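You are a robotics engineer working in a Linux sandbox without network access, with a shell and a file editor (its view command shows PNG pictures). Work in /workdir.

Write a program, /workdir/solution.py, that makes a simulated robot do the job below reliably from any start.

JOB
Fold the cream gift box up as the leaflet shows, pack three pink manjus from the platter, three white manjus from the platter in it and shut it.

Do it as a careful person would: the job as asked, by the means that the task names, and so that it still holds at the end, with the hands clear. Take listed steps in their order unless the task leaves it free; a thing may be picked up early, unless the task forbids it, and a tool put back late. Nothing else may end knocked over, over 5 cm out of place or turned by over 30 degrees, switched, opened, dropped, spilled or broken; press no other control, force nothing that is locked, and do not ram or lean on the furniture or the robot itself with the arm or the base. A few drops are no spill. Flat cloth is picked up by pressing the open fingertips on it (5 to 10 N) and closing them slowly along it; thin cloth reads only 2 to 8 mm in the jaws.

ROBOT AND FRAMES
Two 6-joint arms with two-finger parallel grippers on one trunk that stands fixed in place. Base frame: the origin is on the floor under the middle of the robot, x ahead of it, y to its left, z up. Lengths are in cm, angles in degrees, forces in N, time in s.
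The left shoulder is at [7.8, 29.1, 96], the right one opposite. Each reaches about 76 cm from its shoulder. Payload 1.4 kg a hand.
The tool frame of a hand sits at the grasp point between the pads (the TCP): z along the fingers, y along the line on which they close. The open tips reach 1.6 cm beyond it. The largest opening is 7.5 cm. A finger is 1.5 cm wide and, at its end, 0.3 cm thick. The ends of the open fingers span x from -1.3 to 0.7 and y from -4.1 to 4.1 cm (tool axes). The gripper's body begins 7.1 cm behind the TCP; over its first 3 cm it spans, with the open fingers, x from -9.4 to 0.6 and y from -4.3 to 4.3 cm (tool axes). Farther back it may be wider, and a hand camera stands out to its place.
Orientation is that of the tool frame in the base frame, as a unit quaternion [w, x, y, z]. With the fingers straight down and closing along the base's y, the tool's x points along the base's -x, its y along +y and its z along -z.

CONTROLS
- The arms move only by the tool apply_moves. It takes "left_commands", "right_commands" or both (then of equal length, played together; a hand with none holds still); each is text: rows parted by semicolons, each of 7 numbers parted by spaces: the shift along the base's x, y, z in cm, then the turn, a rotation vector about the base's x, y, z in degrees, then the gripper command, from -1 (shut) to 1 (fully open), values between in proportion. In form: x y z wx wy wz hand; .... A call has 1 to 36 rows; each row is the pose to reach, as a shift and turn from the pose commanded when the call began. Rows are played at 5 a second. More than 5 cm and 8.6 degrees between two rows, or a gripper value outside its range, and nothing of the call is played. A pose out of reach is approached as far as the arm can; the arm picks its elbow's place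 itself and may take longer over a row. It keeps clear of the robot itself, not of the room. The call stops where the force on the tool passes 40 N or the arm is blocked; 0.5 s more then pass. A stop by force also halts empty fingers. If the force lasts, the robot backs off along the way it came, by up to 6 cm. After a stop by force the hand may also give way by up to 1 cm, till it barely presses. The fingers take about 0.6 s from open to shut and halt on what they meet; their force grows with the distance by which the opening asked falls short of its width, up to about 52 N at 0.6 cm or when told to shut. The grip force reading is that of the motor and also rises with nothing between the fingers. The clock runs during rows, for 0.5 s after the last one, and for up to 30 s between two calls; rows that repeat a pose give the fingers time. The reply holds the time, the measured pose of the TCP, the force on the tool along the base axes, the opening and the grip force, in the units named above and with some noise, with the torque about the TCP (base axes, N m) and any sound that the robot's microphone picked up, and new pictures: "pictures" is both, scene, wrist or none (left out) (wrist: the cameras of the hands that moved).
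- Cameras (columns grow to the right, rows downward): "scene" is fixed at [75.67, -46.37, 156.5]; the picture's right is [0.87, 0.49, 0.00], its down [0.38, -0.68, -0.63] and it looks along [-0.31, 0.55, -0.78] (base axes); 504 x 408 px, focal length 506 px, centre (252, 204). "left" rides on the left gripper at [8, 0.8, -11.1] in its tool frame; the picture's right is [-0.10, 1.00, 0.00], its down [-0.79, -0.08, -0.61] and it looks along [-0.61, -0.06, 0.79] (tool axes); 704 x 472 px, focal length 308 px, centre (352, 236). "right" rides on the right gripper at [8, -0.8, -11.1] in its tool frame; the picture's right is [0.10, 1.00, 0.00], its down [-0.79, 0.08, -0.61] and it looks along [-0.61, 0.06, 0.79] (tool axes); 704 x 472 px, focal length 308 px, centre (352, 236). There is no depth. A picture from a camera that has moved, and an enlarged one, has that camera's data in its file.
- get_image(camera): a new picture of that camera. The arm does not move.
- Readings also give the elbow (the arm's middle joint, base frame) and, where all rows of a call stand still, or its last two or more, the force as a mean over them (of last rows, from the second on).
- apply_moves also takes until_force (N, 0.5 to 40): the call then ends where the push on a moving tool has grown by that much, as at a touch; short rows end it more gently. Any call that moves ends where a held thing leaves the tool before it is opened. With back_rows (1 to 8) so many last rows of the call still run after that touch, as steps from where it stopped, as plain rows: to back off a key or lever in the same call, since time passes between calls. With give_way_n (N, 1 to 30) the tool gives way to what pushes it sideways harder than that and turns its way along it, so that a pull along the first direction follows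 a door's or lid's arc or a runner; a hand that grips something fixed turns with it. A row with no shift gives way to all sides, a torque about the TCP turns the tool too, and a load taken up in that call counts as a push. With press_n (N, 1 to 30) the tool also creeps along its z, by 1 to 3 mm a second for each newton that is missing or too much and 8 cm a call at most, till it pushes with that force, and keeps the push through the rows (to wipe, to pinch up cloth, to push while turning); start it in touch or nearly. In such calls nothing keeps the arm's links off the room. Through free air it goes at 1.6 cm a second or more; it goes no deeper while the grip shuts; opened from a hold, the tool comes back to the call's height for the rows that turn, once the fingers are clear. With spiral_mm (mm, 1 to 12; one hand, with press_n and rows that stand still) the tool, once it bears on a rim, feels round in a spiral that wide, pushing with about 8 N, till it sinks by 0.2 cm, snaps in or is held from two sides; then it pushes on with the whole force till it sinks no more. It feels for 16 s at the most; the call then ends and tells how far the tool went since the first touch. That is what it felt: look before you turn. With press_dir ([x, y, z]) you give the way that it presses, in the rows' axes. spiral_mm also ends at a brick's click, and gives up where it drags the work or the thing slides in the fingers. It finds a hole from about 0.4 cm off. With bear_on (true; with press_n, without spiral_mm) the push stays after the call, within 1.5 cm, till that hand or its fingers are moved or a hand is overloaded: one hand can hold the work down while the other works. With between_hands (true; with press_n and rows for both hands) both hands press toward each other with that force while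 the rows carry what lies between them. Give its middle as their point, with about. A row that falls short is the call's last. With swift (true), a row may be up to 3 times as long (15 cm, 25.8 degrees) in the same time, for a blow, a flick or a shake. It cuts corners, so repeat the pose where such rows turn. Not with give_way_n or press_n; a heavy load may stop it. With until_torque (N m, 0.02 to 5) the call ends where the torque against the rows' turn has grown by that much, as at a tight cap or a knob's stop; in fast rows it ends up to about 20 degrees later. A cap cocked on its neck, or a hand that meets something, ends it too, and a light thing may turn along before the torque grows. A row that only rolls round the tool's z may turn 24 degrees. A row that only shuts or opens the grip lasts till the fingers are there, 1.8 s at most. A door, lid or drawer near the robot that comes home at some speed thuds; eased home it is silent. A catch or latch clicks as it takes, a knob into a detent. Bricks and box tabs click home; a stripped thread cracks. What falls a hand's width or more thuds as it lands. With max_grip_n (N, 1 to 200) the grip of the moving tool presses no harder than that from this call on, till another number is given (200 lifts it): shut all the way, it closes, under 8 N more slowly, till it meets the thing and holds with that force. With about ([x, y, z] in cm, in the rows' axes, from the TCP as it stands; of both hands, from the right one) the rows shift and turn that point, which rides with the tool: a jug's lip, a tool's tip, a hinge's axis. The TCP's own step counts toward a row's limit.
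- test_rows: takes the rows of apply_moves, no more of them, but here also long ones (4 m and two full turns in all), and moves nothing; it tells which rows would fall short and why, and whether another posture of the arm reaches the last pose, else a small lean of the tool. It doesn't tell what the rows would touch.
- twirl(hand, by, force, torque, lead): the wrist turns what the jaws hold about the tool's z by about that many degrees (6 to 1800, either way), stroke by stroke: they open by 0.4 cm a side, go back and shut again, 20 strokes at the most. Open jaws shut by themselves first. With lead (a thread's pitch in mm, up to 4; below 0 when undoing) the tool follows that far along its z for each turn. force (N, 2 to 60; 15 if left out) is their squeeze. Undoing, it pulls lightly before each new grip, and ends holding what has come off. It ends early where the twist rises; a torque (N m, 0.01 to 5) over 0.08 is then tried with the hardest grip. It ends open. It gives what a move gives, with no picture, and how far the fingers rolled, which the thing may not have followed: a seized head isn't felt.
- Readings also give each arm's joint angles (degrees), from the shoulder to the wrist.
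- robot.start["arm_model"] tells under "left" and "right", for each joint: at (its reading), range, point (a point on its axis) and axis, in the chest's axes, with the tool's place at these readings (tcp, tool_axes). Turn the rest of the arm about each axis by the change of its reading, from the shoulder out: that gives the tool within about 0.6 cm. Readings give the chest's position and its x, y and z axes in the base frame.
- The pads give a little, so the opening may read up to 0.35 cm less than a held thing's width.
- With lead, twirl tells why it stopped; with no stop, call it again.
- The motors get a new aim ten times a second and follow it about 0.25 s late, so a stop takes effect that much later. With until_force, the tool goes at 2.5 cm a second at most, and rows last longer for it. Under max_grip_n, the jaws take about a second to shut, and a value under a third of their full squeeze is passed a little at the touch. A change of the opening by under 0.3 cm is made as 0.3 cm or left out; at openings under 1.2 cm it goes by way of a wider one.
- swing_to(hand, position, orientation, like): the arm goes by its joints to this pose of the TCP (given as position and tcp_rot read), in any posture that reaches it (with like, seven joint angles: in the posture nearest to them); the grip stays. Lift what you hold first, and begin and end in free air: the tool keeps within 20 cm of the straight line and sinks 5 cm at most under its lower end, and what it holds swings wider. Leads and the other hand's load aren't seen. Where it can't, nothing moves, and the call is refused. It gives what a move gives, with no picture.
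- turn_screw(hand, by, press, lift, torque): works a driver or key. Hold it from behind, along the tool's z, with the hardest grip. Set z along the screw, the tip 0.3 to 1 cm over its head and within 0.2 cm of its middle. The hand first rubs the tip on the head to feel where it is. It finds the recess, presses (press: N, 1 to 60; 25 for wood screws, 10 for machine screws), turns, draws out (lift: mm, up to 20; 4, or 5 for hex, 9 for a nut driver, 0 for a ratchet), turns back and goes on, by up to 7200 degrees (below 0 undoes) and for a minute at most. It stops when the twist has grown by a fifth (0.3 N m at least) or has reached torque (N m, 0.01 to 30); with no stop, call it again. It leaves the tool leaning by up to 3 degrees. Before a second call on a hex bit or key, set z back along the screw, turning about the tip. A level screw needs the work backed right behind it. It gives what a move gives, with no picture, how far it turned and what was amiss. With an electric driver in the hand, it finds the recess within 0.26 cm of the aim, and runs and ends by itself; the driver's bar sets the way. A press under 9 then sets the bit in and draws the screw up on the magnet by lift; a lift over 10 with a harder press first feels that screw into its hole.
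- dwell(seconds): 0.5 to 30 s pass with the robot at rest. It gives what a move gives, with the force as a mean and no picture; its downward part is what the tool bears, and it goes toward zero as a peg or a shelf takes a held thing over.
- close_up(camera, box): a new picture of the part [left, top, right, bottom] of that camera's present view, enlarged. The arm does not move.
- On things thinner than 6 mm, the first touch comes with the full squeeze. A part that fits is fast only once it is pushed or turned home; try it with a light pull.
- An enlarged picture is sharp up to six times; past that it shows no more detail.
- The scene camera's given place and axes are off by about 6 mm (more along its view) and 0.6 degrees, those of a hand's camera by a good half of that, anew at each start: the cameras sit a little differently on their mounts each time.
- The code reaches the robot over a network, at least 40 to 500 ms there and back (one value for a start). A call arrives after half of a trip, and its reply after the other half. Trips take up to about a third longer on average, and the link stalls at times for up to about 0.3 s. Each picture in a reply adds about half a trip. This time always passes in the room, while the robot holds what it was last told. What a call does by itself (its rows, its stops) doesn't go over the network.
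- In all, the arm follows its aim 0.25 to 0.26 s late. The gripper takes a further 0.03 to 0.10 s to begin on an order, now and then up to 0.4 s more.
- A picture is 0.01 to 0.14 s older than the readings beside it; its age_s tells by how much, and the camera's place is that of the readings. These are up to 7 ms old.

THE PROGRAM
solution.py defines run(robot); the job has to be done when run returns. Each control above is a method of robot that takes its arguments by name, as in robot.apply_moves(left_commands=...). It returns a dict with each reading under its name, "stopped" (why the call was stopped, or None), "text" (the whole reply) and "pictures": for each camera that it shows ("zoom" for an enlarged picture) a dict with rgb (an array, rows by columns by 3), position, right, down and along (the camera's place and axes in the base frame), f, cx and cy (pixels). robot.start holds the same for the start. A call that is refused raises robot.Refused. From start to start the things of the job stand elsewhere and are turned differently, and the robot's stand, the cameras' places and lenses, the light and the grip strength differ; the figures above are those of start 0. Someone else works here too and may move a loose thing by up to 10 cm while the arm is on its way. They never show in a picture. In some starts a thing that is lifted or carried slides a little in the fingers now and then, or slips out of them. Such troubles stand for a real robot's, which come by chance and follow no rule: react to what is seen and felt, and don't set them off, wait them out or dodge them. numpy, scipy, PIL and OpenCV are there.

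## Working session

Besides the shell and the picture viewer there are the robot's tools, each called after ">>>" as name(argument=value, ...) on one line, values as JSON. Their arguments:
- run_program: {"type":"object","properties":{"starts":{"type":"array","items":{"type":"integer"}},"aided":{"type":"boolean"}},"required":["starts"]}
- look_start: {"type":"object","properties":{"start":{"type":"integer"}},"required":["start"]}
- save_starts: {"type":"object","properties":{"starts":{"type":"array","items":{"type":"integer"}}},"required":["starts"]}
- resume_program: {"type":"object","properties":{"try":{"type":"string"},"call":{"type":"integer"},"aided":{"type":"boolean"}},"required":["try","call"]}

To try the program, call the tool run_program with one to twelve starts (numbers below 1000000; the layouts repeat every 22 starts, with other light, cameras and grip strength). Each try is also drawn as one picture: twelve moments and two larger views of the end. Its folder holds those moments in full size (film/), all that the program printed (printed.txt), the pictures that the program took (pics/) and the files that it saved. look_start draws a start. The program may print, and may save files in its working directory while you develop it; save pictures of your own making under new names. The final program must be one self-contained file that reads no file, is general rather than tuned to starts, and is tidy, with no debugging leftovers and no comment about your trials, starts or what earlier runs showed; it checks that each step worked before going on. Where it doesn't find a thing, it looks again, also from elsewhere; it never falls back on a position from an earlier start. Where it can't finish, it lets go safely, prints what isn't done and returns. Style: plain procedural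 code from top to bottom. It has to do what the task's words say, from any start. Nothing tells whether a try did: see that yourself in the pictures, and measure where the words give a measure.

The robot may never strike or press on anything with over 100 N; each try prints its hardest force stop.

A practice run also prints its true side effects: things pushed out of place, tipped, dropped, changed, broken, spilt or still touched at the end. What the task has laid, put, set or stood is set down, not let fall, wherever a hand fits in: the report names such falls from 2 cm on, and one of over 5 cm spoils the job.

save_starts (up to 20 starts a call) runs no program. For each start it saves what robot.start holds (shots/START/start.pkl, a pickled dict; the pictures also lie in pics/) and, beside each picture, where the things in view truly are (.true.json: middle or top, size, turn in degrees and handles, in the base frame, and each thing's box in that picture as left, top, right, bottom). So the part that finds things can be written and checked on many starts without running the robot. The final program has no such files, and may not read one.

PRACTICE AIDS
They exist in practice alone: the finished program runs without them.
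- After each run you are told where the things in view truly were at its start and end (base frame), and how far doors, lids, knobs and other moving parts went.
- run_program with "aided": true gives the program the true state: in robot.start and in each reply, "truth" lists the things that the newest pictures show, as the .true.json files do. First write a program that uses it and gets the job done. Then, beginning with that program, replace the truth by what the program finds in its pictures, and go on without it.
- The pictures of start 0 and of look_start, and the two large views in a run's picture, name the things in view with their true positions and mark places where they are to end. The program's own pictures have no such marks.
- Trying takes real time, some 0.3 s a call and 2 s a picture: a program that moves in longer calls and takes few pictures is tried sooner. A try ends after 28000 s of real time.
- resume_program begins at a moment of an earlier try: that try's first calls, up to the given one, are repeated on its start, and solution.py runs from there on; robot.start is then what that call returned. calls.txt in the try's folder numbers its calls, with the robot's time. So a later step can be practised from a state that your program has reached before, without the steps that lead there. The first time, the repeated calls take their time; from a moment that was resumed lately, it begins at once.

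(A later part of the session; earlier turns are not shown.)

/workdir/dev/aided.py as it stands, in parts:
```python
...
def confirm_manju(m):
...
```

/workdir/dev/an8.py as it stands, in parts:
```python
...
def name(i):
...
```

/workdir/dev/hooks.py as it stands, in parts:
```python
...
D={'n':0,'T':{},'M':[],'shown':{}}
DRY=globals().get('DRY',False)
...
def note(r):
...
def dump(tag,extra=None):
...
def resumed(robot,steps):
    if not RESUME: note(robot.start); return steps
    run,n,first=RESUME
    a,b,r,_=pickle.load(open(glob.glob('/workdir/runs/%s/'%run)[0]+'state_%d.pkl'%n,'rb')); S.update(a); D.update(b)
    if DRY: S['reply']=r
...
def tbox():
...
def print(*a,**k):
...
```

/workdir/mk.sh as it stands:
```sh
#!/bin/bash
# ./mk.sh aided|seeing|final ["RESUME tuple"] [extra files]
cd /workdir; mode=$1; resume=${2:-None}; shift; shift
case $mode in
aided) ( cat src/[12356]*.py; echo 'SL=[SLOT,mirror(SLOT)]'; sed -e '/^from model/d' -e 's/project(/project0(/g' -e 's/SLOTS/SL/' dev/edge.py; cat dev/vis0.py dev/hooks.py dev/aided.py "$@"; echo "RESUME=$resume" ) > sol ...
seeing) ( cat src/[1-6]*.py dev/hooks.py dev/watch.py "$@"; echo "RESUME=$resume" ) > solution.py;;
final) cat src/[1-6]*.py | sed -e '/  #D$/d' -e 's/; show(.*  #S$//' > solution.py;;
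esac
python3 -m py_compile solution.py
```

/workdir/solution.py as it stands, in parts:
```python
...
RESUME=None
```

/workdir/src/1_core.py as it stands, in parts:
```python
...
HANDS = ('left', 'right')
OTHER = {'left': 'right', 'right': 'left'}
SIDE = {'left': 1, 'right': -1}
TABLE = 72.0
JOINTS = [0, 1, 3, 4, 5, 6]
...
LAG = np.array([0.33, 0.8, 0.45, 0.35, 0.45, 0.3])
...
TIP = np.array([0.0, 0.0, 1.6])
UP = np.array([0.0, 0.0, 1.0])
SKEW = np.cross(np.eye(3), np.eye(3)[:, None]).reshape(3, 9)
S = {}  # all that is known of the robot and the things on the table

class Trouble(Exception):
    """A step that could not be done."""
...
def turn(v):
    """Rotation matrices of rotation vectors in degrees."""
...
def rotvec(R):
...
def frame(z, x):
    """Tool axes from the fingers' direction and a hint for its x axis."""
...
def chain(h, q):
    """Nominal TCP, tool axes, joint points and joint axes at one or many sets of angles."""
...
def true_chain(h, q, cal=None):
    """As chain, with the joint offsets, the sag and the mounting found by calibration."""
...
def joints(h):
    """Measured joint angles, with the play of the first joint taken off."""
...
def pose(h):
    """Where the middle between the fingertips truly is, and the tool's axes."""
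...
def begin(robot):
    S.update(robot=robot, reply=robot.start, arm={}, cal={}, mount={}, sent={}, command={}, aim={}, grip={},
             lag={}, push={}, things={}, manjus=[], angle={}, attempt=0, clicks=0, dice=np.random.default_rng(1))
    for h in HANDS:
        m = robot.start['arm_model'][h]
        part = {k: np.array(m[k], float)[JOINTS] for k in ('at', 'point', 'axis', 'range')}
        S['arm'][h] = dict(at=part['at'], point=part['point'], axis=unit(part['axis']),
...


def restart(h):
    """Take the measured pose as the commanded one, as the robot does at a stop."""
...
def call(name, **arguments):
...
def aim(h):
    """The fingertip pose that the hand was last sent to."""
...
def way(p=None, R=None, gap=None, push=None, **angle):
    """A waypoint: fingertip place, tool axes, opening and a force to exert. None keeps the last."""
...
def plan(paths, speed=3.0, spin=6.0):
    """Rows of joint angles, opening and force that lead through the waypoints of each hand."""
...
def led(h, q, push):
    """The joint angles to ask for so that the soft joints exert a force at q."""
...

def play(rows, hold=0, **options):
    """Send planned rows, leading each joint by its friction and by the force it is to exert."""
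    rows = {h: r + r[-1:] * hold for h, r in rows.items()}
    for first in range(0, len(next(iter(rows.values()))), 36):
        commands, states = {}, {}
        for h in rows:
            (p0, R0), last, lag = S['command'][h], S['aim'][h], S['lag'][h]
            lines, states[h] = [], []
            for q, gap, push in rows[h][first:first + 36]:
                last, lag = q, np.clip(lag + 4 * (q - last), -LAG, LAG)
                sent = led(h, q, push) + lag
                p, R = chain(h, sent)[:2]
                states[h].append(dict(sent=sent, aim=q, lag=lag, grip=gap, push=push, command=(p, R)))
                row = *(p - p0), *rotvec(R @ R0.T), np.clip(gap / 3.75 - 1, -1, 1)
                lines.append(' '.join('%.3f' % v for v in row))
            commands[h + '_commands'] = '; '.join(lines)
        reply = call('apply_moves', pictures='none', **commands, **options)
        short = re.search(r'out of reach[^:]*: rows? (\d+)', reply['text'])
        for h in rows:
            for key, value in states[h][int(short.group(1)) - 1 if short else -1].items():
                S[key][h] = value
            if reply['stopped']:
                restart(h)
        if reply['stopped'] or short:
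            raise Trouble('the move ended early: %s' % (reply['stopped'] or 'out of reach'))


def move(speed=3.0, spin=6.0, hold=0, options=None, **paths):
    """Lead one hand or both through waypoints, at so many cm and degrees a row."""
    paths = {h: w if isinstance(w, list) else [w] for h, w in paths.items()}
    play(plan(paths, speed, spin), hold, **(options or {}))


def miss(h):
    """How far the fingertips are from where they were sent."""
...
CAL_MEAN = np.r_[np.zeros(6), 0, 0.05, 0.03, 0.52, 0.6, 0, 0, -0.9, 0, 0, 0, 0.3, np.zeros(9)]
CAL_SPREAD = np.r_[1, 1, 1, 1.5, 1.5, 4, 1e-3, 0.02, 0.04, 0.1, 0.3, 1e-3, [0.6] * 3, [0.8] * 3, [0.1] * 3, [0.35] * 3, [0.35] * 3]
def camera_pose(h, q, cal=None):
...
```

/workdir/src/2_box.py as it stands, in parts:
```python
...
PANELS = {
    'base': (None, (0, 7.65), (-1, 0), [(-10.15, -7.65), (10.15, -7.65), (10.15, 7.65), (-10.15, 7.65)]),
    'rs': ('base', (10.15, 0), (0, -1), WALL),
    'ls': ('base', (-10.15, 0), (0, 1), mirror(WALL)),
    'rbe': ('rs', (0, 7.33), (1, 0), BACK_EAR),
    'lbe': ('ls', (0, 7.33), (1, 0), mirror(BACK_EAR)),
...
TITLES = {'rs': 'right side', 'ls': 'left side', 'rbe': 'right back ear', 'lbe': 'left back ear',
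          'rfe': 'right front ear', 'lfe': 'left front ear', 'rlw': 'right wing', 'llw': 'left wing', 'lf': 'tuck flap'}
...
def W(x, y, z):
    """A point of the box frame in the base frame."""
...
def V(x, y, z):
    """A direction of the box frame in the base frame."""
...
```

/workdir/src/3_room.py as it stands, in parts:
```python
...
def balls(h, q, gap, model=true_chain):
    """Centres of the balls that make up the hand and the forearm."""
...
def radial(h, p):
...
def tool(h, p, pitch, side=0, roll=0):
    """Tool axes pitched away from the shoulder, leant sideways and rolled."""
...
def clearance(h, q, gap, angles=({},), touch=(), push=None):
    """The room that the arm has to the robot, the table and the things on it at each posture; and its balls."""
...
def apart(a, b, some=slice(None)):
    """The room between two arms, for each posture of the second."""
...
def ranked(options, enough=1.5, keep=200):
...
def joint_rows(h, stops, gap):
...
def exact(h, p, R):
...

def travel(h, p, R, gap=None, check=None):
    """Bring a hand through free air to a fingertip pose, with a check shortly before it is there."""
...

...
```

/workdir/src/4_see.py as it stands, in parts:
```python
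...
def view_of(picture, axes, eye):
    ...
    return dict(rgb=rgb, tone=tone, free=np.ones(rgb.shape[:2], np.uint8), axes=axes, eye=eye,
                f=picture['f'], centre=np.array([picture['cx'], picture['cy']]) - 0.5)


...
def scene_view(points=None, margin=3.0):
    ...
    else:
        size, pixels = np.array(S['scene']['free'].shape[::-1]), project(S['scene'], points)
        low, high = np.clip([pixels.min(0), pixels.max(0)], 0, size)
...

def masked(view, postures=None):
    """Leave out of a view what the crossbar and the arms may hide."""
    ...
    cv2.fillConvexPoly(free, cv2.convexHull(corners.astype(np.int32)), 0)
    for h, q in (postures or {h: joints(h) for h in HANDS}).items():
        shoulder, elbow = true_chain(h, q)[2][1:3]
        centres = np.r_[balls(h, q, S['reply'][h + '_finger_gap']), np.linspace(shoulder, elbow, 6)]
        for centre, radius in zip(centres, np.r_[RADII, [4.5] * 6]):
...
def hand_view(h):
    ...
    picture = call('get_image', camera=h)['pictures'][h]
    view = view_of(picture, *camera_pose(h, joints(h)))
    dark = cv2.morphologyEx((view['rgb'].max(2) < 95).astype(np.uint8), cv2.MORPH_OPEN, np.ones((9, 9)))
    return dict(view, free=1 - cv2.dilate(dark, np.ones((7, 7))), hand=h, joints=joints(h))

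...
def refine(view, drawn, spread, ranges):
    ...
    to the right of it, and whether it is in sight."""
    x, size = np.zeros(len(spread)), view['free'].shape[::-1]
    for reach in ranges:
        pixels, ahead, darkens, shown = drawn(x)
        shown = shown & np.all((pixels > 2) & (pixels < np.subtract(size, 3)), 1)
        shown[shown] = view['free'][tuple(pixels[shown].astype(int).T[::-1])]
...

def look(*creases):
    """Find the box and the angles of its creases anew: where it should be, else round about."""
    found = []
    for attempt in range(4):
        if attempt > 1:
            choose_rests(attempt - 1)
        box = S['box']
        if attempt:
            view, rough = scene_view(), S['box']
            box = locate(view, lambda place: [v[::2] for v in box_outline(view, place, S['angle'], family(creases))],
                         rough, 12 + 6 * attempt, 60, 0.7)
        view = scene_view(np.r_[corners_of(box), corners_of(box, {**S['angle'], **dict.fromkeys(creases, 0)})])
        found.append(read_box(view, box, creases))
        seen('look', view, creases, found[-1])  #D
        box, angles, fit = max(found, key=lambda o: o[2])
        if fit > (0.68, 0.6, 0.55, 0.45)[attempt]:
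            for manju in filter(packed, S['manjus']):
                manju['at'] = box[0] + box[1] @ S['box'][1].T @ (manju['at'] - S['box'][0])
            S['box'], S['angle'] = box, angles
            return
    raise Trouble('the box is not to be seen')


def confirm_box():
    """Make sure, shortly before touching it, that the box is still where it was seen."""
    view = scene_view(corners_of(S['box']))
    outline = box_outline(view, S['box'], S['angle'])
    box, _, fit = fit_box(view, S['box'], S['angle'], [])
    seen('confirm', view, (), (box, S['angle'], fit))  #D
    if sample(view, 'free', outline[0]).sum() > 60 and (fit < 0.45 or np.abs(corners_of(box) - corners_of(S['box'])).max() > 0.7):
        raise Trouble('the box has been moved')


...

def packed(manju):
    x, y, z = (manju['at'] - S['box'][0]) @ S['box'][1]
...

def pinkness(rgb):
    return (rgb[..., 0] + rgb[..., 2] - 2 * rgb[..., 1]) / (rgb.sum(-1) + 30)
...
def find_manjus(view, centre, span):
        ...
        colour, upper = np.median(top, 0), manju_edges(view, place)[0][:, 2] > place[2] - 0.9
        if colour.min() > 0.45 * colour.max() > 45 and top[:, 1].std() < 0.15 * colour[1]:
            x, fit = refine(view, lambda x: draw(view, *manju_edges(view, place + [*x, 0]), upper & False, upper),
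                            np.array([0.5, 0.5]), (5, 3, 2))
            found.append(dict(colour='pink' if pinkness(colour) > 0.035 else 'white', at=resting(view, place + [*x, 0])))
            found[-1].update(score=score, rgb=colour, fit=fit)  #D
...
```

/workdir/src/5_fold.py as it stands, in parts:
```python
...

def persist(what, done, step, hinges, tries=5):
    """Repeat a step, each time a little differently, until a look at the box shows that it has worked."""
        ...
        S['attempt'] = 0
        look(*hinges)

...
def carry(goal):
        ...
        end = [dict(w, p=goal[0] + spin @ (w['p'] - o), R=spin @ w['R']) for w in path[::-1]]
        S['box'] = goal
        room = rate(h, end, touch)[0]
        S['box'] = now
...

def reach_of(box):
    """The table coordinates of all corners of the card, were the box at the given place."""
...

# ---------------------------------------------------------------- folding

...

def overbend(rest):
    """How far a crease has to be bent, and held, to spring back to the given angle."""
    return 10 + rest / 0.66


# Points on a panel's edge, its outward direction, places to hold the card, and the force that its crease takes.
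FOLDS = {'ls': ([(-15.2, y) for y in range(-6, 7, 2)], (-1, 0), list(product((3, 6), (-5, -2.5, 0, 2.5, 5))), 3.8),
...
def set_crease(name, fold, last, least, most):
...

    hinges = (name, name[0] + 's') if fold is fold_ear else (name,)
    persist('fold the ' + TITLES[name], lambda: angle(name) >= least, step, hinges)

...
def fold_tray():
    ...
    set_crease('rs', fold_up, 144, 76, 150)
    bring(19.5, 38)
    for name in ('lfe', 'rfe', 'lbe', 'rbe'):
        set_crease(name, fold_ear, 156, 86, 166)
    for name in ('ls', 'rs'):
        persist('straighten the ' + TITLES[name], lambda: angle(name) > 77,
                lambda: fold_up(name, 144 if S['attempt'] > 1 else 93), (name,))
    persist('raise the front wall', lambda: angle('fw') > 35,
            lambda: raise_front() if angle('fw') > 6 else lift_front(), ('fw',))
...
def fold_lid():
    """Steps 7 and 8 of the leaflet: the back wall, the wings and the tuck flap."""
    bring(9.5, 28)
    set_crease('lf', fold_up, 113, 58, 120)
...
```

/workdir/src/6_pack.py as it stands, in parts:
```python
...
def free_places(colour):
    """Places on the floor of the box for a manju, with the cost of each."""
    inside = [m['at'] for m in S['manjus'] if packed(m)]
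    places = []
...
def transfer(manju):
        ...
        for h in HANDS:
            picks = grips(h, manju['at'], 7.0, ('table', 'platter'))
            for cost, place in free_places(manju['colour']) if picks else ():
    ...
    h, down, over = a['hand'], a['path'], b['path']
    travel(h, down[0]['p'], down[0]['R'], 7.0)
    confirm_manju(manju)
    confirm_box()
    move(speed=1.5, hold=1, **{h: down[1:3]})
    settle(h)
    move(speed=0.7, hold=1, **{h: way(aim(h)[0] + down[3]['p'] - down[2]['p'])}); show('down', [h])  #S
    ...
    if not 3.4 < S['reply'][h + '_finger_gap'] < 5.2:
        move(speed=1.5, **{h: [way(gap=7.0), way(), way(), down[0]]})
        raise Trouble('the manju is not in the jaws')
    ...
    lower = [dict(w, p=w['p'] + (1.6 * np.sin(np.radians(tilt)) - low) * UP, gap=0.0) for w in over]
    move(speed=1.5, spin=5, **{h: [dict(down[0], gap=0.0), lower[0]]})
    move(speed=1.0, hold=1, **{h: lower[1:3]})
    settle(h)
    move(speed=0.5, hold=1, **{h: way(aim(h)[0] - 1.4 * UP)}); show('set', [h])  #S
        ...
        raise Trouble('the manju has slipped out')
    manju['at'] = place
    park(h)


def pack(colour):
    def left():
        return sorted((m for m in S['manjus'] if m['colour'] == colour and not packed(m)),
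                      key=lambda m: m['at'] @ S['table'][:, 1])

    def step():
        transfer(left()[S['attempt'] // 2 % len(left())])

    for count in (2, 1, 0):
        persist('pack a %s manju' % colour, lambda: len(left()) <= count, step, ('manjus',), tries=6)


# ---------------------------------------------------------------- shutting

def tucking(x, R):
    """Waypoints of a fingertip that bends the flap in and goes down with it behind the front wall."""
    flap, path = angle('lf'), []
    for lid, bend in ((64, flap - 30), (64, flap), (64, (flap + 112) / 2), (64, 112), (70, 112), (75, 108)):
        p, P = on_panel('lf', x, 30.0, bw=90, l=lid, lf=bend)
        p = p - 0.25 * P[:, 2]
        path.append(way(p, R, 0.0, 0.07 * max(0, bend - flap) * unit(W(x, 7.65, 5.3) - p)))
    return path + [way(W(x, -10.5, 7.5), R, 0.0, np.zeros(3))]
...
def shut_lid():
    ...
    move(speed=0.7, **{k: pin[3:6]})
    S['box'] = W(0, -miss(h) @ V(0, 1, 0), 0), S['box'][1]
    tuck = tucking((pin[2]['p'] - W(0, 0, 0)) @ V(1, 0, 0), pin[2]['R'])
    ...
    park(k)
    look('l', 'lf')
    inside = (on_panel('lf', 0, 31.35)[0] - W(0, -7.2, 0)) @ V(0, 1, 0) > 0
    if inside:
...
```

```bash
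cd /workdir; python3 - <<'E'
import re
def edit(p,*pairs):
    s=open(p).read()
    for a,b in zip(pairs[::2],pairs[1::2]):
        assert a in s,(p,a[:60]); s=s.replace(a,b)
    open(p,'w').write(s)
def cut(p,start,end,new):
    s=open(p).read(); i=s.index(start); j=s.index(end,i) if end else len(s); open(p,'w').write(s[:i]+new+s[j:])
open('dev/ed.py','w').write('''def edit(p,*pairs):
    p='/workdir/'+p; s=open(p).read()
    for a,b in zip(pairs[::2],pairs[1::2]):
        assert a in s,(p,a[:60]); s=s.replace(a,b)
    open(p,'w').write(s)
def cut(p,start,end,new):
    p='/workdir/'+p; s=open(p).read(); i=s.index(start); j=s.index(end,i) if end else len(s); open(p,'w').write(s[:i]+new+s[j:])
''')
# ---- core
edit('src/1_core.py',"S = {}  # all","BEARING = np.array([[1, 1, 0], [-1, 1, 0], [0, 0, 2 ** 0.5]]) / 2 ** 0.5  # the box's axes when both arms reach it best\nS = {}  # all",
 "attempt=0, clicks=0,","attempt=0, clicks=0, slack=1.2,")
cut('src/1_core.py','def play(','def move(','''def play(rows, hold=0, **options):
    """Send planned rows, leading each joint by its friction and by the force it is to exert."""
    rows = {h: r + r[-1:] * hold for h, r in rows.items()}
    first = 0
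    while first < len(next(iter(rows.values()))):
        commands, states = {}, {}
        for h in rows:
            (p0, R0), last, lag = S['command'][h], S['aim'][h], S['lag'][h]
            lines, states[h] = [], []
            for q, gap, push in rows[h][first:first + 36]:
                last, lag = q, np.clip(lag + 4 * (q - last), -LAG, LAG)
                sent = led(h, q, push) + lag
                p, R = chain(h, sent)[:2]
                states[h].append(dict(sent=sent, aim=q, lag=lag, grip=gap, push=push, command=(p, R)))
                row = *(p - p0), *rotvec(R @ R0.T), np.clip(gap / 3.75 - 1, -1, 1)
                lines.append(' '.join('%.3f' % v for v in row))
            commands[h + '_commands'] = '; '.join(lines)
        reply = call('apply_moves', pictures='none', **commands, **options)
        short = re.search(r'out of reach[^:]*: rows? (\\d+).*?short by ([\\d.]+) cm and ([\\d.]+)', reply['text'])
        played = int(short.group(1)) if short else len(lines)
        for h in rows:
            for key, value in states[h][played - 1].items():
                S[key][h] = value
            if reply['stopped']:
                restart(h)
        if reply['stopped'] or (short and float(short.group(2)) + float(short.group(3)) / 5 > S['slack']):
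            raise Trouble('the move ended early: %s' % (reply['stopped'] or 'out of reach'))
        first += played


''')
# ---- room
cut('src/3_room.py','def travel(',None,'''def route(h, goal, gap):
    """Rows that lead to the given joint angles with the most room, and by how much they graze something."""
    start, k, dice = S['aim'][h], OTHER[h], S['dice']
    other = clearance(k, S['aim'][k][None], S['grip'][k], push=S['push'][k])[1]
    lo, hi = S['arm'][h]['range']

    def raised(q, height):
        T, R = true_chain(h, q)[:2]
        p = T + R @ TIP
        rise = max(0.0, TABLE + height - p[2])
        found = (exact(h, p + rise * UP - back * rise * radial(h, p), R) for back in (0.0, 0.5, 1.0) if rise)
        return [q for q in found if q is not None][:1]

    def judged(stops):
        rows = joint_rows(h, [start] + stops + [goal], gap)
        room, filled = clearance(h, np.array([start] + [row[0] for row in rows]), gap)
        room, steps = np.minimum(room, apart(other, filled)), 0.4 * np.arange(len(room))
        lack = np.maximum(np.minimum(2.0, np.minimum(room[0] + steps, room[-1] + steps[::-1])) - room, 0)
        return dict(cost=lack.max() + 0.1 * lack.sum() + 0.01 * len(rows), lack=lack.max(), stops=stops, rows=rows,
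                    graze=min(room[0], room[-1], 0) - room.min())

    best = judged([])
    for via, height in product(([], [exact(h, *parked(h))]), (8, 12, 17, 23)):
        if best['lack'] > 0.2:
            best = min(best, judged(raised(start, height) + via + raised(goal, height)), key=lambda o: o['cost'])
    for _ in range(250):
        if best['lack'] > 0.3:
            stops, i = list(best['stops']), dice.integers(len(best['stops']) + 1)
            a, b = ([start] + stops + [goal])[i:i + 2]
            moved = i < len(stops) and dice.random() < 0.6
            q = b if moved else a + dice.random() * (b - a)
            stops[i:i + moved] = [np.clip(q + dice.normal(size=6) * dice.random() * [8, 8, 10, 14, 16, 25], lo + 3, hi - 3)]
            best = min(best, judged(stops), key=lambda o: o['cost'])
    if best['lack'] > 0.5: print('   travel lack', h, round(best['lack'], 1), round(best['graze'], 1))  #D
    return best['rows'], best['graze']


def travel(h, p, R, gap=None, check=None, graze=0.3):
    """Bring a hand through free air to a fingertip pose, with a check shortly before it is there."""
    goal = exact(h, p, R)
    if goal is None:
        raise Trouble('the %s hand cannot reach %s' % (h, np.round(p, 1)))
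    if S['push'][h].any():
        move(**{h: way(push=np.zeros(3))})
    rows, grazes = route(h, goal, S['grip'][h] if gap is None else gap)
    if grazes > graze:
        raise Trouble('no free way for the %s hand' % h)
    if check:
        T, O = true_chain(h, np.array([row[0] for row in rows]))[:2]
        far = max(1, np.sum(np.linalg.norm(T + O @ TIP - p, axis=1) > 3))
        play({h: rows[:far]})
        check()
        rows = rows[far:]
    play({h: rows})


def parked(h, aside=0.0):
    p = np.array([28.0, 48, 88] if h == 'left' else [24.0, -44, 88]) + aside * np.array([-14, 10 * SIDE[h], 3])
    return p, tool(h, p, 15)


def park(*hands, aside=0.0):
    for h in hands:
        if np.linalg.norm(aim(h)[0] - parked(h, aside)[0]) > 1:
            travel(h, *parked(h, aside), graze=2.0)


def withdraw():
    """Stop pushing, let go of the card and take both hands away, the higher one first."""
    def ease():
        gaps = {h: S['reply'][h + '_finger_gap'] for h in HANDS}
        move(speed=1.0, hold=2, **{h: way(*pose(h), min(7.5, gaps[h] + 1.5) if 0.15 < gaps[h] < 5.5 else gaps[h], np.zeros(3))
                                   for h in HANDS if pose(h)[0][2] < TABLE + 14 or S['push'][h].any()})

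    def lift(h):
        p, R = aim(h)
        if p[2] < TABLE + 14:
            move(speed=1.0, **{h: way(p - 2 * R[:, 2] + 2 * UP)})

    hands = sorted(HANDS, key=lambda h: -pose(h)[0][2])
    S['slack'] = 6.0
    for step, *arguments in [(ease,)] + [(step, h) for h in hands for step in (lift, park)] + [(park, hands[0])]:
        try:
            step(*arguments)
        except Trouble as trouble:
            print('While withdrawing: %s' % trouble)
    S['slack'] = 1.2
''')
edit('src/1_core.py',"    play(plan(paths, speed, spin), hold, **(options or {}))","    if paths:\n        play(plan(paths, speed, spin), hold, **(options or {}))")
# ---- see
edit('src/4_see.py',"size, pixels = np.array(S['scene']['free'].shape[::-1]), project","size, pixels = S['scene']['size'], project",
 "f=picture['f'], centre=np.array([picture['cx'], picture['cy']]) - 0.5)","size=np.array(rgb.shape[1::-1]), f=picture['f'], centre=np.array([picture['cx'], picture['cy']]) - 0.5)",
 "x, size = np.zeros(len(spread)), view['free'].shape[::-1]","x = np.zeros(len(spread))","(pixels < np.subtract(size, 3))","(pixels < view['size'] - 3)",
 "def masked(view, postures=None):","def masked(view):",
 "    for h, q in (postures or {h: joints(h) for h in HANDS}).items():\n        shoulder, elbow = true_chain(h, q)[2][1:3]\n        centres = np.r_[balls(h, q, S",
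 "    for h in HANDS:\n        shoulder, elbow = true_chain(h, joints(h))[2][1:3]\n        centres = np.r_[balls(h, joints(h), S",
 "if colour.min() > 0.45 * colour.max() > 45 and","pink = pinkness(colour) > 0.035\n        if colour[2] > (0.55 if pink else 0.7) * colour[0] > 55 and",
 "'pink' if pinkness(colour) > 0.035 else","'pink' if pink else")
cut('src/4_see.py','def look(','def confirm_box','''def look(*creases):
    """Find the box and the angles of its creases anew: where it should be, else round about; and then the food."""
    found = []
    for attempt, enough in enumerate((0.7, 0.6, 0.55, 0.45)):
        if attempt > 1:
            park(*HANDS, aside=attempt - 2.0)
        box, view = S['box'], scene_view() if attempt else None
        if attempt:
            box = locate(view, lambda place: [v[::2] for v in box_outline(view, place, S['angle'], family(creases))],
                         box, 8 + 6 * attempt, 60, 0.7)
        view = scene_view(np.r_[corners_of(box), corners_of(box, {**S['angle'], **dict.fromkeys(creases, 0)})])
        found.append(read_box(view, box, creases))
        seen('look', view, creases, found[-1], box)  #D
        box, angles, fit = max(found, key=lambda o: o[2])
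        if fit > enough:
            place_box(box)
            S['angle'] = angles
            look_at_food()
            checkpoint()  #D
            return
    raise Trouble('the box is not to be seen')


def place_box(box):
    """Note the box's new place; what is packed goes with it."""
    for manju in S['manjus']:
        if in_box(manju['at']):
            manju['at'] = box[0] + box[1] @ S['box'][1].T @ (manju['at'] - S['box'][0])
    S['box'] = box


''')
cut('src/4_see.py','def packed(','def pinkness','''def in_box(point):
    x, y, z = (point - S['box'][0]) @ S['box'][1]
    return abs(x) < 10 and abs(y) < 7.5 and z < 5


''')
edit('src/4_see.py',"seen('confirm', view, (), (box, S['angle'], fit))","seen('confirm', view, (), (box, S['angle'], fit), S['box'])")
open('src/4_see.py','a').write('''

def match_manjus(found):
    """Give each manju that isn't packed the nearest one seen of its colour."""
    taken = [m['at'] for m in S['manjus'] if m['packed'] or m['seen']]
    pairs = [(np.linalg.norm(m['at'] - f['at']), m, f) for m in S['manjus'] for f in found if m['colour'] == f['colour']]
    for _, manju, sighting in sorted(pairs, key=lambda o: o[0]):
        if not (manju['packed'] or manju['seen']) and all(np.linalg.norm(sighting['at'] - p) > 3.5 for p in taken):
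            manju.update(at=sighting['at'], seen=True)
            taken.append(manju['at'])
    return all(m['packed'] or m['seen'] for m in S['manjus'])


def look_at_food():
    """Find the platter and the manjus that aren't packed: first on it, then in the box, then round about."""
    for manju in S['manjus']:
        manju['seen'] = False
    for span in (1, 13):
        centre, axes, _ = S['things']['platter']
        view = scene_view(centre + grid(10 + span, 10 + span), 0)
        if find_platter(view, (centre - PLATTER[2] * UP, axes), span + 1, 3 * span):
            break
    centre = S['things']['platter'][0] + 1.8 * UP
    found = find_manjus(view, centre, 12)
    seen_food(view, found)  #D
    if not match_manjus(found):
        around = sorted(centre + grid(20, 20), key=lambda p: np.linalg.norm(p - S['box'][0]))
        for centre in [W(0, 0, 1.7)] + [p for p in around if (p @ BEARING)[1] < S['back'] - 10]:
            view = scene_view(centre + grid(11, 11), 0)
            found = find_manjus(view, centre, 12)
            seen_food(view, found)  #D
            if match_manjus(found):
                break


def sight_manju(h, manju):
    """Where the camera of a hand that stands over a manju sees it."""
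    view = hand_view(h)
    view['free'][:] = 1
    found = find_manjus(view, manju['at'], 2.0)
    seen_food(view, found, h)  #D
    if not found or found[0]['colour'] != manju['colour']:
        raise Trouble('the manju is not where it was')
    return found[0]['at']


# ---------------------------------------------------------------- finding the things and calibrating
FINGERTIPS = np.array([[0.58, -3.96, 1.58], [0.58, 3.96, 1.58]])
STANCES = [(10, 0, 0, 0), (30, 20, 45, -4), (45, 0, 0, 3), (30, -20, -45, 0), (20, 10, -10, 5),
           (38, -10, 20, -3), (15, -15, 30, 2), (25, 15, -30, -2)]


def fit_camera(view, box, ranges):
    """The view with its camera so placed that it shows the flat blank at the given place; and how well it fits."""
    def moved(x):
        return dict(view, axes=turn(x[:3]) @ view['axes'], eye=view['eye'] + x[3:])

    edges = box_edges(view, box, {})
    x, fit = refine(view, lambda x: draw(moved(x), *edges), np.full(6, 1.0), ranges)
    return moved(x), fit


def over_blank(h, pitch, side, roll, shift):
    """A free pose from which the hand's camera looks at the blank."""
    options = []
    for back, across in product(range(-12, 29, 4), (-6, 0, 6)):
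        target = W(shift + across, -2, 0) - back * radial(h, W(0, 0, 0))
        R = tool(h, target, pitch, side, roll)
        sight, camera = R @ [-0.35, 0, 0.93], R @ [8, 0, -12.7]
        p = target + sight * (10 + camera[2]) / sight[2] - camera
        options.append((np.hypot(back, across) / 10, h, [way(p, R, 7.5)], ()))
    return [o['path'][0] for o in ranked(options, enough=3.0) if o['room'] > 2][:1]


def note_mount(h, picture):
    """Add to what is known of where the camera is meant to sit on the hand."""
    axes, eye = given(picture)
    T, O = chain(h, np.array(S['reply'][h + '_joint angles'])[JOINTS])[:2]
    S['mounts'][h].append(np.r_[rotvec(O.T @ axes), (eye - T) @ O])
    mean = np.mean(S['mounts'][h], 0)
    S['mount'][h] = turn(mean[:3]), mean[3:]


def views_of_blank(h):
    """Pictures of the flat blank from several postures, each with its camera's true place in the box frame."""
    views = []
    for stance in STANCES:
        for w in over_blank(h, *stance) if len(views) < 5 else ():
            travel(h, w['p'], w['R'], 7.5)
            move(hold=1, **{h: way()})
            view = hand_view(h)
            o, B = locate(view, lambda place: box_outline(view, place, {}), S['box'], 5, 9, 0.4)
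            view, fit = fit_camera(view, (o, B), (12, 8, 5, 3, 2, 2))
            print('   view', h, stance, round(fit, 2)); D.setdefault('cal', []).append(dict(view, tone=0, box=(o, B)))  #D
            if fit > 0.7:
                views.append(dict(view, axes=B.T @ view['axes'], eye=(view['eye'] - o) @ B))
    park(h)
    return views


def fingertip_pixel(red, guess):
    x0, y0 = int(guess[0]) - 25, int(guess[1]) - 25
    patch = cv2.GaussianBlur(red.astype(np.float32), (0, 0), 0.7)[y0:y0 + 60, x0:x0 + 50]
    low, high = np.percentile(patch[45:], 15), np.median(patch[:8])
    dark = np.clip((high - patch) / (high - low), 0, 1)
    labels = cv2.connectedComponents(cv2.morphologyEx((dark > 0.5).astype(np.uint8), cv2.MORPH_OPEN, np.ones((3, 3))))[1]
    ys, xs = np.nonzero(labels == np.bincount(labels[-1], labels[-1] > 0).argmax())
    top = ys.min()
    column = xs[ys <= top + 2].mean()
    profile = map_coordinates(dark, [np.arange(top - 3, top + 3), np.full(6, column)], order=1)
    return np.array([x0 + column, y0 + top + 2.5 - np.clip(profile / max(profile[-1], 0.1), 0, 1).sum()])


def calibrate(views):
    """Fit both arms' errors and the blank's place to the hands' views; returns the place and the typical misfit."""
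    def tips(h, cal):
        R, t = S['mount'][h]
        return project(dict(views[h][0], axes=turn(cal[21:24]) @ R, eye=t + cal[24:27]), FINGERTIPS)

    def unknowns(x):
        return shifted(S['box'], x[:3]), dict(zip(HANDS, CAL_MEAN + x[3:].reshape(2, -1) * CAL_SPREAD))

    def errors(x):
        (o, B), cal = unknowns(x)
        found = [x]
        for h in HANDS:
            found.append((tips(h, cal[h]) - fingers[h]).ravel() / 0.5)
            for view in views[h]:
                axes, eye = camera_pose(h, view['joints'], cal[h])
                found.append(rotvec(axes @ (B @ view['axes']).T) / 0.15)
                found.append((eye + 22 * axes[:, 2] - o - B @ (view['eye'] + 22 * view['axes'][:, 2])) / 0.05)
        return np.concatenate(found)

    reds = {h: np.max([view['rgb'][..., 0] for view in views[h]], 0) for h in HANDS}
    fingers = {h: np.array([fingertip_pixel(reds[h], guess) for guess in tips(h, CAL_MEAN)]) for h in HANDS}
    fit = least_squares(errors, np.zeros(3 + 2 * len(CAL_MEAN)), loss='soft_l1', f_scale=2.5, max_nfev=20)
    box, S['cal'] = unknowns(fit.x)
    return box, np.sqrt(np.mean(fit.fun[len(fit.x):] ** 2))


def find_blank(aside):
    """The flat blank's place by the scene camera, and an enlarged view of it."""
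    park(*HANDS, aside=aside)
    view = scene_view()
    box = locate(view, lambda place: [v[::3] for v in box_outline(view, place, {})],
                 (np.array([42.0, 10.0, TABLE]), BEARING), 28, 90, 0.7)
    view = scene_view(corners_of(box))
    box = read_box(view, box, ())[0]
    if fit_camera(view, box, (5, 3, 2))[1] < 0.6:
        raise Trouble('the blank is not to be seen')
    return box, view


def find_food():
    """Find the platter, beginning at what is pink, and the manjus on it."""
    view, points = scene_view(), np.array([50, 0, TABLE + 2.5]) + grid(45, 0.7)
    rgb = sample(view, 'rgb', points)[0]
    pink = points[(pinkness(rgb) > 0.06) & (rgb[:, 2] > 0.95 * rgb[:, 1]) & (rgb[:, 0] > 120)]
    if not len(pink) or not find_platter(view, (np.median(pink, 0) - 2.5 * UP, BEARING), 12, 90):
        raise Trouble('the platter is not to be seen')
    centre = S['things']['platter'][0] + 1.8 * UP
    view = scene_view(centre + grid(11, 11), 0)
    found = find_manjus(view, centre, 12)
    seen_food(view, found)  #D
    S['manjus'] = []
    for colour in ('pink', 'white'):
        S['manjus'] += [dict(m, seen=True, packed=False) for m in found if m['colour'] == colour][:3]
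    if len(S['manjus']) < 6:
        raise Trouble('the manjus are not all to be seen')


def find_bounds():
    """Note how far the box may go: back to the leaflet that leans behind the blank, and forward to the table's edge."""
    u, v, _ = (corners_of(S['box']) @ BEARING).T
    S['back'] = v.max()
    axes = BEARING @ turn([-15, 0, 0])
    S['things']['leaflet'] = BEARING @ [u.mean(), v.max() + 1.5, TABLE] + 20 * axes[:, 1], axes, np.array([40, 20, 32.0])
    view, ahead = scene_view(), v.min() - np.arange(1, 20, 0.5)
    strips = np.array([[(x, y, TABLE) for x in u.mean() + np.arange(40)] for y in ahead]) @ BEARING.T
    change = np.abs(sample(view, 'tone', strips[2:]) - sample(view, 'tone', strips[:-2])).max(-1)
    edge = np.flatnonzero(np.median(change, 1) > 0.15)
    S['front'] = ahead[edge[0] + 1] if len(edge) else v.min()


def survey():
    """Find the things, and measure the errors of the arms and the cameras on the flat blank."""
    pictures = S['robot'].start['pictures']
    camera = view_of(pictures['scene'], *given(pictures['scene']))
    S['mounts'] = {h: [] for h in HANDS}
    for h in HANDS:
        note_mount(h, pictures[h])
    for attempt in range(4):
        S['scene'] = {key: camera[key] for key in ('axes', 'eye', 'size', 'f', 'centre')}
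        try:
            S['box'] = find_blank(attempt % 2)[0]
            find_food()
            find_bounds()
            views = {h: views_of_blank(h) for h in HANDS}
            (o, B), view = find_blank(attempt % 2)
            if np.abs(corners_of((o, B)) - corners_of(S['box'])).max() > 0.8 or min(map(len, views.values())) < 4:
                raise Trouble('the hands have too few good views of the blank')
            S['box'], misfit = calibrate(views)
            spin = S['box'][1] @ B.T
            view = dict(view, axes=spin @ view['axes'], eye=S['box'][0] + spin @ (view['eye'] - o))
            view, fit = fit_camera(view, S['box'], (8, 5, 3, 2, 2))
            print('   calibrated', misfit, fit); dump('cal', D.pop('cal'))  #D
            if misfit < 2 and fit > 0.6:
                S['scene'].update(axes=view['axes'], eye=view['eye'])
                find_food()
                find_bounds()
                look()  #D
                return
        except Trouble as trouble:
            print('Looking round: %s' % trouble)
            withdraw()
    raise Trouble('the things could not be found and measured')
''')
edit('src/4_see.py',"    view = view_of(picture, *camera_pose(h, joints(h)))","    note_mount(h, picture)\n    view = view_of(picture, *camera_pose(h, joints(h)))")
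E
```

```text
(no output)
```

```bash
cd /workdir
cd dev; python3 - <<'E'
from ed import *
edit('src/4_see.py',"    note_mount(h, picture)\n    view = view_of(picture, *camera_pose","    view = view_of(picture, *camera_pose",
 "hand=h, joints=joints(h))","picture=picture, joints=joints(h))",
 "            view = hand_view(h)\n            o, B","            view = hand_view(h)\n            note_mount(h, view.pop('picture'))\n            o, B",
 "        box, view = S['box'], scene_view() if attempt else None\n        if attempt:\n","        box = S['box']\n        if attempt:\n            view = scene_view()\n",
 '''        view = scene_view(np.r_[corners_of(box), corners_of(box, {**S['angle'], **dict.fromkeys(creases, 0)})])
        found.append(read_box(view, box, creases))
        seen('look', view, creases, found[-1], box)  #D
''',"        found.append(glance(box, creases))\n",
 'def look(*creases):','''def glance(box, creases):
    """Read the box from a view that has room for it also with the given creases flat."""
    view = scene_view(np.r_[corners_of(box), corners_of(box, {**S['angle'], **dict.fromkeys(creases, 0)})])
    seen('look', view, creases, read_box(view, box, creases), box)  #D
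    return read_box(view, box, creases)


def look(*creases):''')
cut('src/5_fold.py','def reach_of(','# ---------------------------------------------------------------- folding','''def bring(u, v, on_table=9.0):
    """Get the box to its bearing and as near to the given place as the other things and the table's edge allow."""
    def goal():
        corners, (centre, axes, half) = corners_of((np.zeros(3), np.eye(3))), S['things']['platter']
        beside = (centre @ BEARING)[0] - np.abs(BEARING[:, 0] @ axes) @ half - corners[:, 0].max() - 1.5
        return BEARING @ [min(u, beside), min(max(v, S['front'] + on_table), S['back'] - corners[:, 1].max()), TABLE], BEARING

    def there():
        return np.linalg.norm(S['box'][0] - goal()[0]) < 1.5 and abs(rotvec(S['box'][1] @ BEARING.T)[2]) < 4

    persist('move the box', there, lambda: carry(goal()), ())


''')
edit('src/5_fold.py',"    S['box'] = goal\n    move(speed=1.0, **{h: [dict(end[1]","    place_box(goal)\n    move(speed=1.0, **{h: [dict(end[1]",
 "def persist(what, done, step, hinges, tries=5):","def persist(what, done, step, creases, tries=5):","look(*hinges)","look(*creases)",
 "    hinges = (name, name[0] + 's') if fold is fold_ear else (name,)\n    persist('fold the ' + TITLES[name], lambda: angle(name) >= least, step, hinges)",
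 "    persist('fold the ' + TITLES[name], lambda: angle(name) >= least, step, (name,))",
 '''def overbend(rest):
    """How far a crease has to be bent, and held, to spring back to the given angle."""
    return 10 + rest / 0.66


''','',
 "    bring(19.5, 38)\n    for name in ('lfe', 'rfe', 'lbe', 'rbe'):\n","    for name in ('lfe', 'rfe', 'lbe', 'rbe'):\n        bring(19.5, 38, 16)\n",
 "    persist('raise the front wall'","    bring(19.5, 38, 16)\n    persist('raise the front wall'",
 "    bring(9.5, 28)","    bring(9.5, 28, 7)")
edit('src/6_pack.py',"inside = [m['at'] for m in S['manjus'] if packed(m)]","inside = [m['at'] for m in S['manjus'] if in_box(m['at'])]",
 '''    travel(h, down[0]['p'], down[0]['R'], 7.0)
    confirm_manju(manju)
    confirm_box()
    move(speed=1.5, hold=1, **{h: down[1:3]})
''','''    travel(h, down[0]['p'], down[0]['R'], down[0]['gap'])
    move(speed=1.5, hold=1, **{h: down[1]})
    shift = (sight_manju(h, manju) - manju['at']) * [1, 1, 0]
    if np.linalg.norm(shift) > 1.3:
        raise Trouble('the manju has been moved')
    down = [dict(w, p=w['p'] + shift) for w in down]
    move(speed=1.0, hold=1, **{h: down[1:3]})
''',
 "picks = grips(h, manju['at'], 7.0, ('table', 'platter'))","picks = grips(h, manju['at'], 5.9 if in_box(manju['at']) else 7.0, ('table', 'platter'))",
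 "move(speed=1.5, **{h: [way(gap=7.0), way(), way(), down[0]]})","move(speed=1.5, **{h: [way(gap=down[0]['gap']), way(), way(), down[0]]})",
 "    move(speed=1.5, spin=5, **{h: [dict(down[0], gap=0.0), lower[0]]})\n","    move(speed=1.5, spin=5, **{h: [dict(down[0], gap=0.0), lower[0]]})\n    confirm_box()\n",
 "    manju['at'] = place\n    park(h)","    manju.update(at=place, packed=True)\n    try: sight_manju(h, manju)  #D\n    except Trouble: pass  #D\n    park(h)",
 "    look('l', 'lf')\n","    box, S['angle'], _ = glance(S['box'], ('l', 'lf'))\n    place_box(box)\n",
 "    S['box'] = W(0, -miss(h) @ V(0, 1, 0), 0), S['box'][1]","    place_box((W(0, -miss(h) @ V(0, 1, 0), 0), S['box'][1]))")
cut('src/6_pack.py','def pack(colour)','# ---------------------------------------------------------------- shutting','''def pack(colour):
    def left():
        return sorted((m for m in S['manjus'] if m['colour'] == colour and not m['packed']),
                      key=lambda m: (not in_box(m['at']), (m['at'] @ BEARING)[1]))

    def step():
        manju = left()[S['attempt'] // 2 % len(left())]
        slots = [W(x, y, 1.7) for row in SLOTS.values() for x, y in row]
        if not manju['seen']:
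            park(*HANDS, aside=1.0)
        elif np.linalg.norm(slots - manju['at'], axis=1).min() < 0.9:
            manju['packed'] = True
        else:
            transfer(manju)

    for count in (2, 1, 0):
        bring(20, 32)
        persist('pack a %s manju' % colour, lambda: len(left()) <= count, step, (), tries=6)


''')
edit('dev/hooks.py',"if not RESUME: note(robot.start); return steps","if not RESUME: note(robot.start); return steps[:globals().get('LAST',9)]",
 "S.update(a); D.update(b)","S.update(a); D.update(b); D['shown']={}")
E
cat > watch.py <<'E'

# ======== logs against the truth, and checkpoints
def small(view): return {k:v for k,v in view.items() if k not in('tone','picture')}
def seen(kind,view,creases,res,guess):
    box,a,q=res; n=D['n']; b=D['T'].get('box'); o=box[0]@BEARING; s=''
    if b and b['n']==n:
        e=np.array(b['centre'])-box[0]; D.setdefault('e0',e); s=f"e{(e-D['e0'])[:2].round(1)} {b['yaw']-rotvec(box[1])[2]:.0f}"
    tr={k:v['now'] for k,v in D['T'].items() if 'now' in v and v['n']==n}
    if kind=='look' or q<0.65:
        print(re.sub(' +',' ',f" = [{n}] {kind} u{o[0]:.1f} v{o[1]:.1f} {rotvec(box[1])[2]:.0f} q{q:.2f} {s}"),*[f"{k}{a.get(k,0):.0f}"+(f"/{tr[k]:.0f}" if k in tr and abs(tr[k]-a.get(k,0))>2.5 else '') for k in PANELS if k in creases or abs(a.get(k,0)-S['angle'].get(k,0))>2.5 or abs(tr.get(k,a.get(k,0))-a.get(k,0))>4])
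    pickle.dump(dict(kind=kind,view=small(view),creases=creases,prior=dict(S['angle']),guess=guess,res=res,truth=tr,tbox=b if b and b['n']==n else None),open('v_%d.pkl'%n,'wb'))
def seen_food(view,found,h=None):
    e0=D.get('e0',np.zeros(3))*[1,1,0]; M=D['M']
    err=[min([np.linalg.norm(x['centre']-e0-m['at']) for x in M if m['colour'] in x['name']]+[9]) for m in found]
    if h or len(found)<sum(not m['packed'] for m in S['manjus']) or max(err+[0])>0.5 or not S['manjus']: print('   food',D['n'],h or '',np.round(err,1),np.round([m['score'] for m in found]))
    if h or S['angle'].get('bw',0)>10 or not S['manjus']: pickle.dump(dict(view=small(view),M=M,e0=e0,h=h,S={k:S[k] for k in('box','things','manjus','angle')}),open('f_%d.pkl'%D['n'],'wb'))
def checkpoint(): dump('state'); print('   @',D['n'])
if DRY:
    def look(*c): pass
    def confirm_box(): pass
    def glance(box,c): return box,S['angle'],1
    def sight_manju(h,m): return m['at']
    def survey():
        S['box']=tbox(); S['manjus']=[dict(colour=x['name'].split()[0],at=np.array(x['centre']),seen=True,packed=False) for x in D['M']]
        c=np.mean([m['at'] for m in S['manjus']],0); S['things']['platter']=(np.array([c[0],c[1],72.4]),BEARING,PLATTER)
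        pic=S['robot'].start['pictures']['scene']; globals()['scene_view']=lambda: view_of(pic,*given(pic)); find_bounds()
        print('front',S['front'],'true',(c@BEARING)[1]-24,'back',S['back'])
        park(*HANDS)
        for h in HANDS:
            n=0
            for st in STANCES:
                for w in over_blank(h,*st) if n<5 else (): travel(h,w['p'],w['R'],7.5); n+=1
            print('views',h,n); park(h)
E
cd ..; ./mk.sh seeing; cd dev; (OMP_NUM_THREADS=1 python3 dry.py 0 > /tmp/d0.txt 2>&1 & OMP_NUM_THREADS=1 python3 dry.py 18 > /tmp/d18.txt 2>&1; wait); cut -c1-170 /tmp/d0.txt; grep -v '^ >' /tmp/d18.txt | cut -c1-170
```

```text
front 16.879407174513783 true 13.500229628926576 back 71.50796093013157
views left 5
views right 5
 > fold the left side l c0.0 robot5.0 p[-13. 0. 3.] z[0.1 -0. ] r c0.6 base6.8 p[6. 0. 0.] z[-0. 0.4]
 > move the box l c0.0 lbe1.5 p[-10. 3. 7.] z[0. 0.]
 > fold the right side r c0.5 manjus5.4 p[13. -6. 3.] z[-0.1 0. ] l c0.8 ls1.0 p[-3. -5. 0.] z[0.7 0.1]
 > move the box l c0.0 lbe1.5 p[-10. 3. 7.] z[0. 0.]
 > fold the left front ear l c5.1 robot-0.1 p[-13. -11. 6.] z[0.4 -0.3] r c0.2 rs3.0 p[5. -0. 0.] z[-0. 0.3]
 > fold the right front ear r c4.6 rfe5.4 p[14. -11. 6.] z[0.2 0.3] l c0.0 rs2.5 p[-0. 4. 0.] z[0. 0.]
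 > fold the left back ear l c2.5 ls5.4 p[-13. 11. 6.] z[0.1 -0.2] r c0.2 rs3.0 p[5. -0. 0.] z[-0. 0.3]
 > fold the right back ear l c5.5 rs5.2 p[14. 11. 6.] z[0.1 0.3] r c0.8 lfe1.9 p[0. -10. 0.] z[-0. 0.3]
 > lift the front r c1.0 rs1.6 p[8. -15. 3.] z[-0.1 0. ] l c0.5 lbe1.5 p[-4. -3. 0.] z[0.1 -0.2]
 > raise the front r c0.2 robot3.0 p[-0. -16. 5.] z[0. 0.2] l c1.3 lbe1.1 p[0. 2. 0.] z[0.2 -0.5]
 > roll the front r c0.2 base1.9 p[2. -16. 9.] z[0. 0.2] l c0.4 lbe1.6 p[-3. 2. 0.] z[0.1 -0.2]
 > move the box l c0.0 base2.9 p[10. 3. 7.] z[0. 0.]
 > fold the tuck flap l c0.0 lf7.0 p[-3. 29. 3.] z[0. -0.1] r c1.1 rbe0.0 p[-3. 17. 0.] z[-0.2 0.7]
 > fold the right wing l c0.0 lf3.3 p[12. 19. 3.] z[-0.1 0. ] r c1.1 lbe1.5 p[-4. 17. 0.] z[-0. 0.7]
 > fold the left wing l c0.0 lf3.3 p[-12. 19. 3.] z[0.1 -0. ] r c0.7 rlw2.8 p[2. 17. 0.] z[-0.1 0.6]
 > move the box l c0.0 base2.9 p[10. 3. 7.] z[0. 0.]
 > crease the back wall l c0.0 robot1.4 p[-10. -2. 7.] z[0. 0.4]
 > pack r c0.1 manjus1.7 p[24. -2. 7.] z[0.1 0.2] r c0.1 iw1.8 p[0. -3. 7.] z[-0. 0.2]
 > pack l c0.4 rs1.0 p[24. 6. 7.] z[0.5 0.1] l c0.8 rs0.4 p[6. -3. 7.] z[0.3 -0.5]
 > pack r c0.5 manjus2.0 p[24. 14. 7.] z[0.2 0.6] r c0.5 fw2.2 p[-0. 4. 7.] z[-0.1 0.6]
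 > pack r c0.4 manjus3.7 p[32. -2. 7.] z[0.3 0.5] r c0.6 rs0.4 p[6. 3. 7.] z[0.3 0.5]
 > pack r c0.4 manjus3.9 p[32. 6. 7.] z[0.2 0.5] r c0.5 ls0.3 p[-6. 3. 7.] z[-0.3 0.5]
 > pack r c0.6 platter1.4 p[32. 14. 7.] z[0.3 0.7] r c0.4 iw0.0 p[-6. -3. 7.] z[-0.1 0.5]
 > shut the lid l c1.1 rbe2.2 p[1. 28. 10.] z[0.5 -0.2] r c1.1 robot1.6 p[1. -10. 7.] z[-0.2 0.6]
The box is folded, packed and shut.
dry done 0 298 calls 47 s
front 25.293115109017066 true 23.505790582716223 back 82.6649529771725
views left 5
views right 5
Trying to pack a white manju: the manju is out of reach
Trying to pack a white manju: the manju is out of reach
Trying to pack a white manju: the manju is out of reach
Trying to pack a white manju: the manju is out of reach
Trying to pack a white manju: the manju is out of reach
Trying to pack a white manju: the manju is out of reach
Stopped: could not pack a white manju. Not done: pack the white manjus; shut the box.
dry done 18 257 calls 42 s
```

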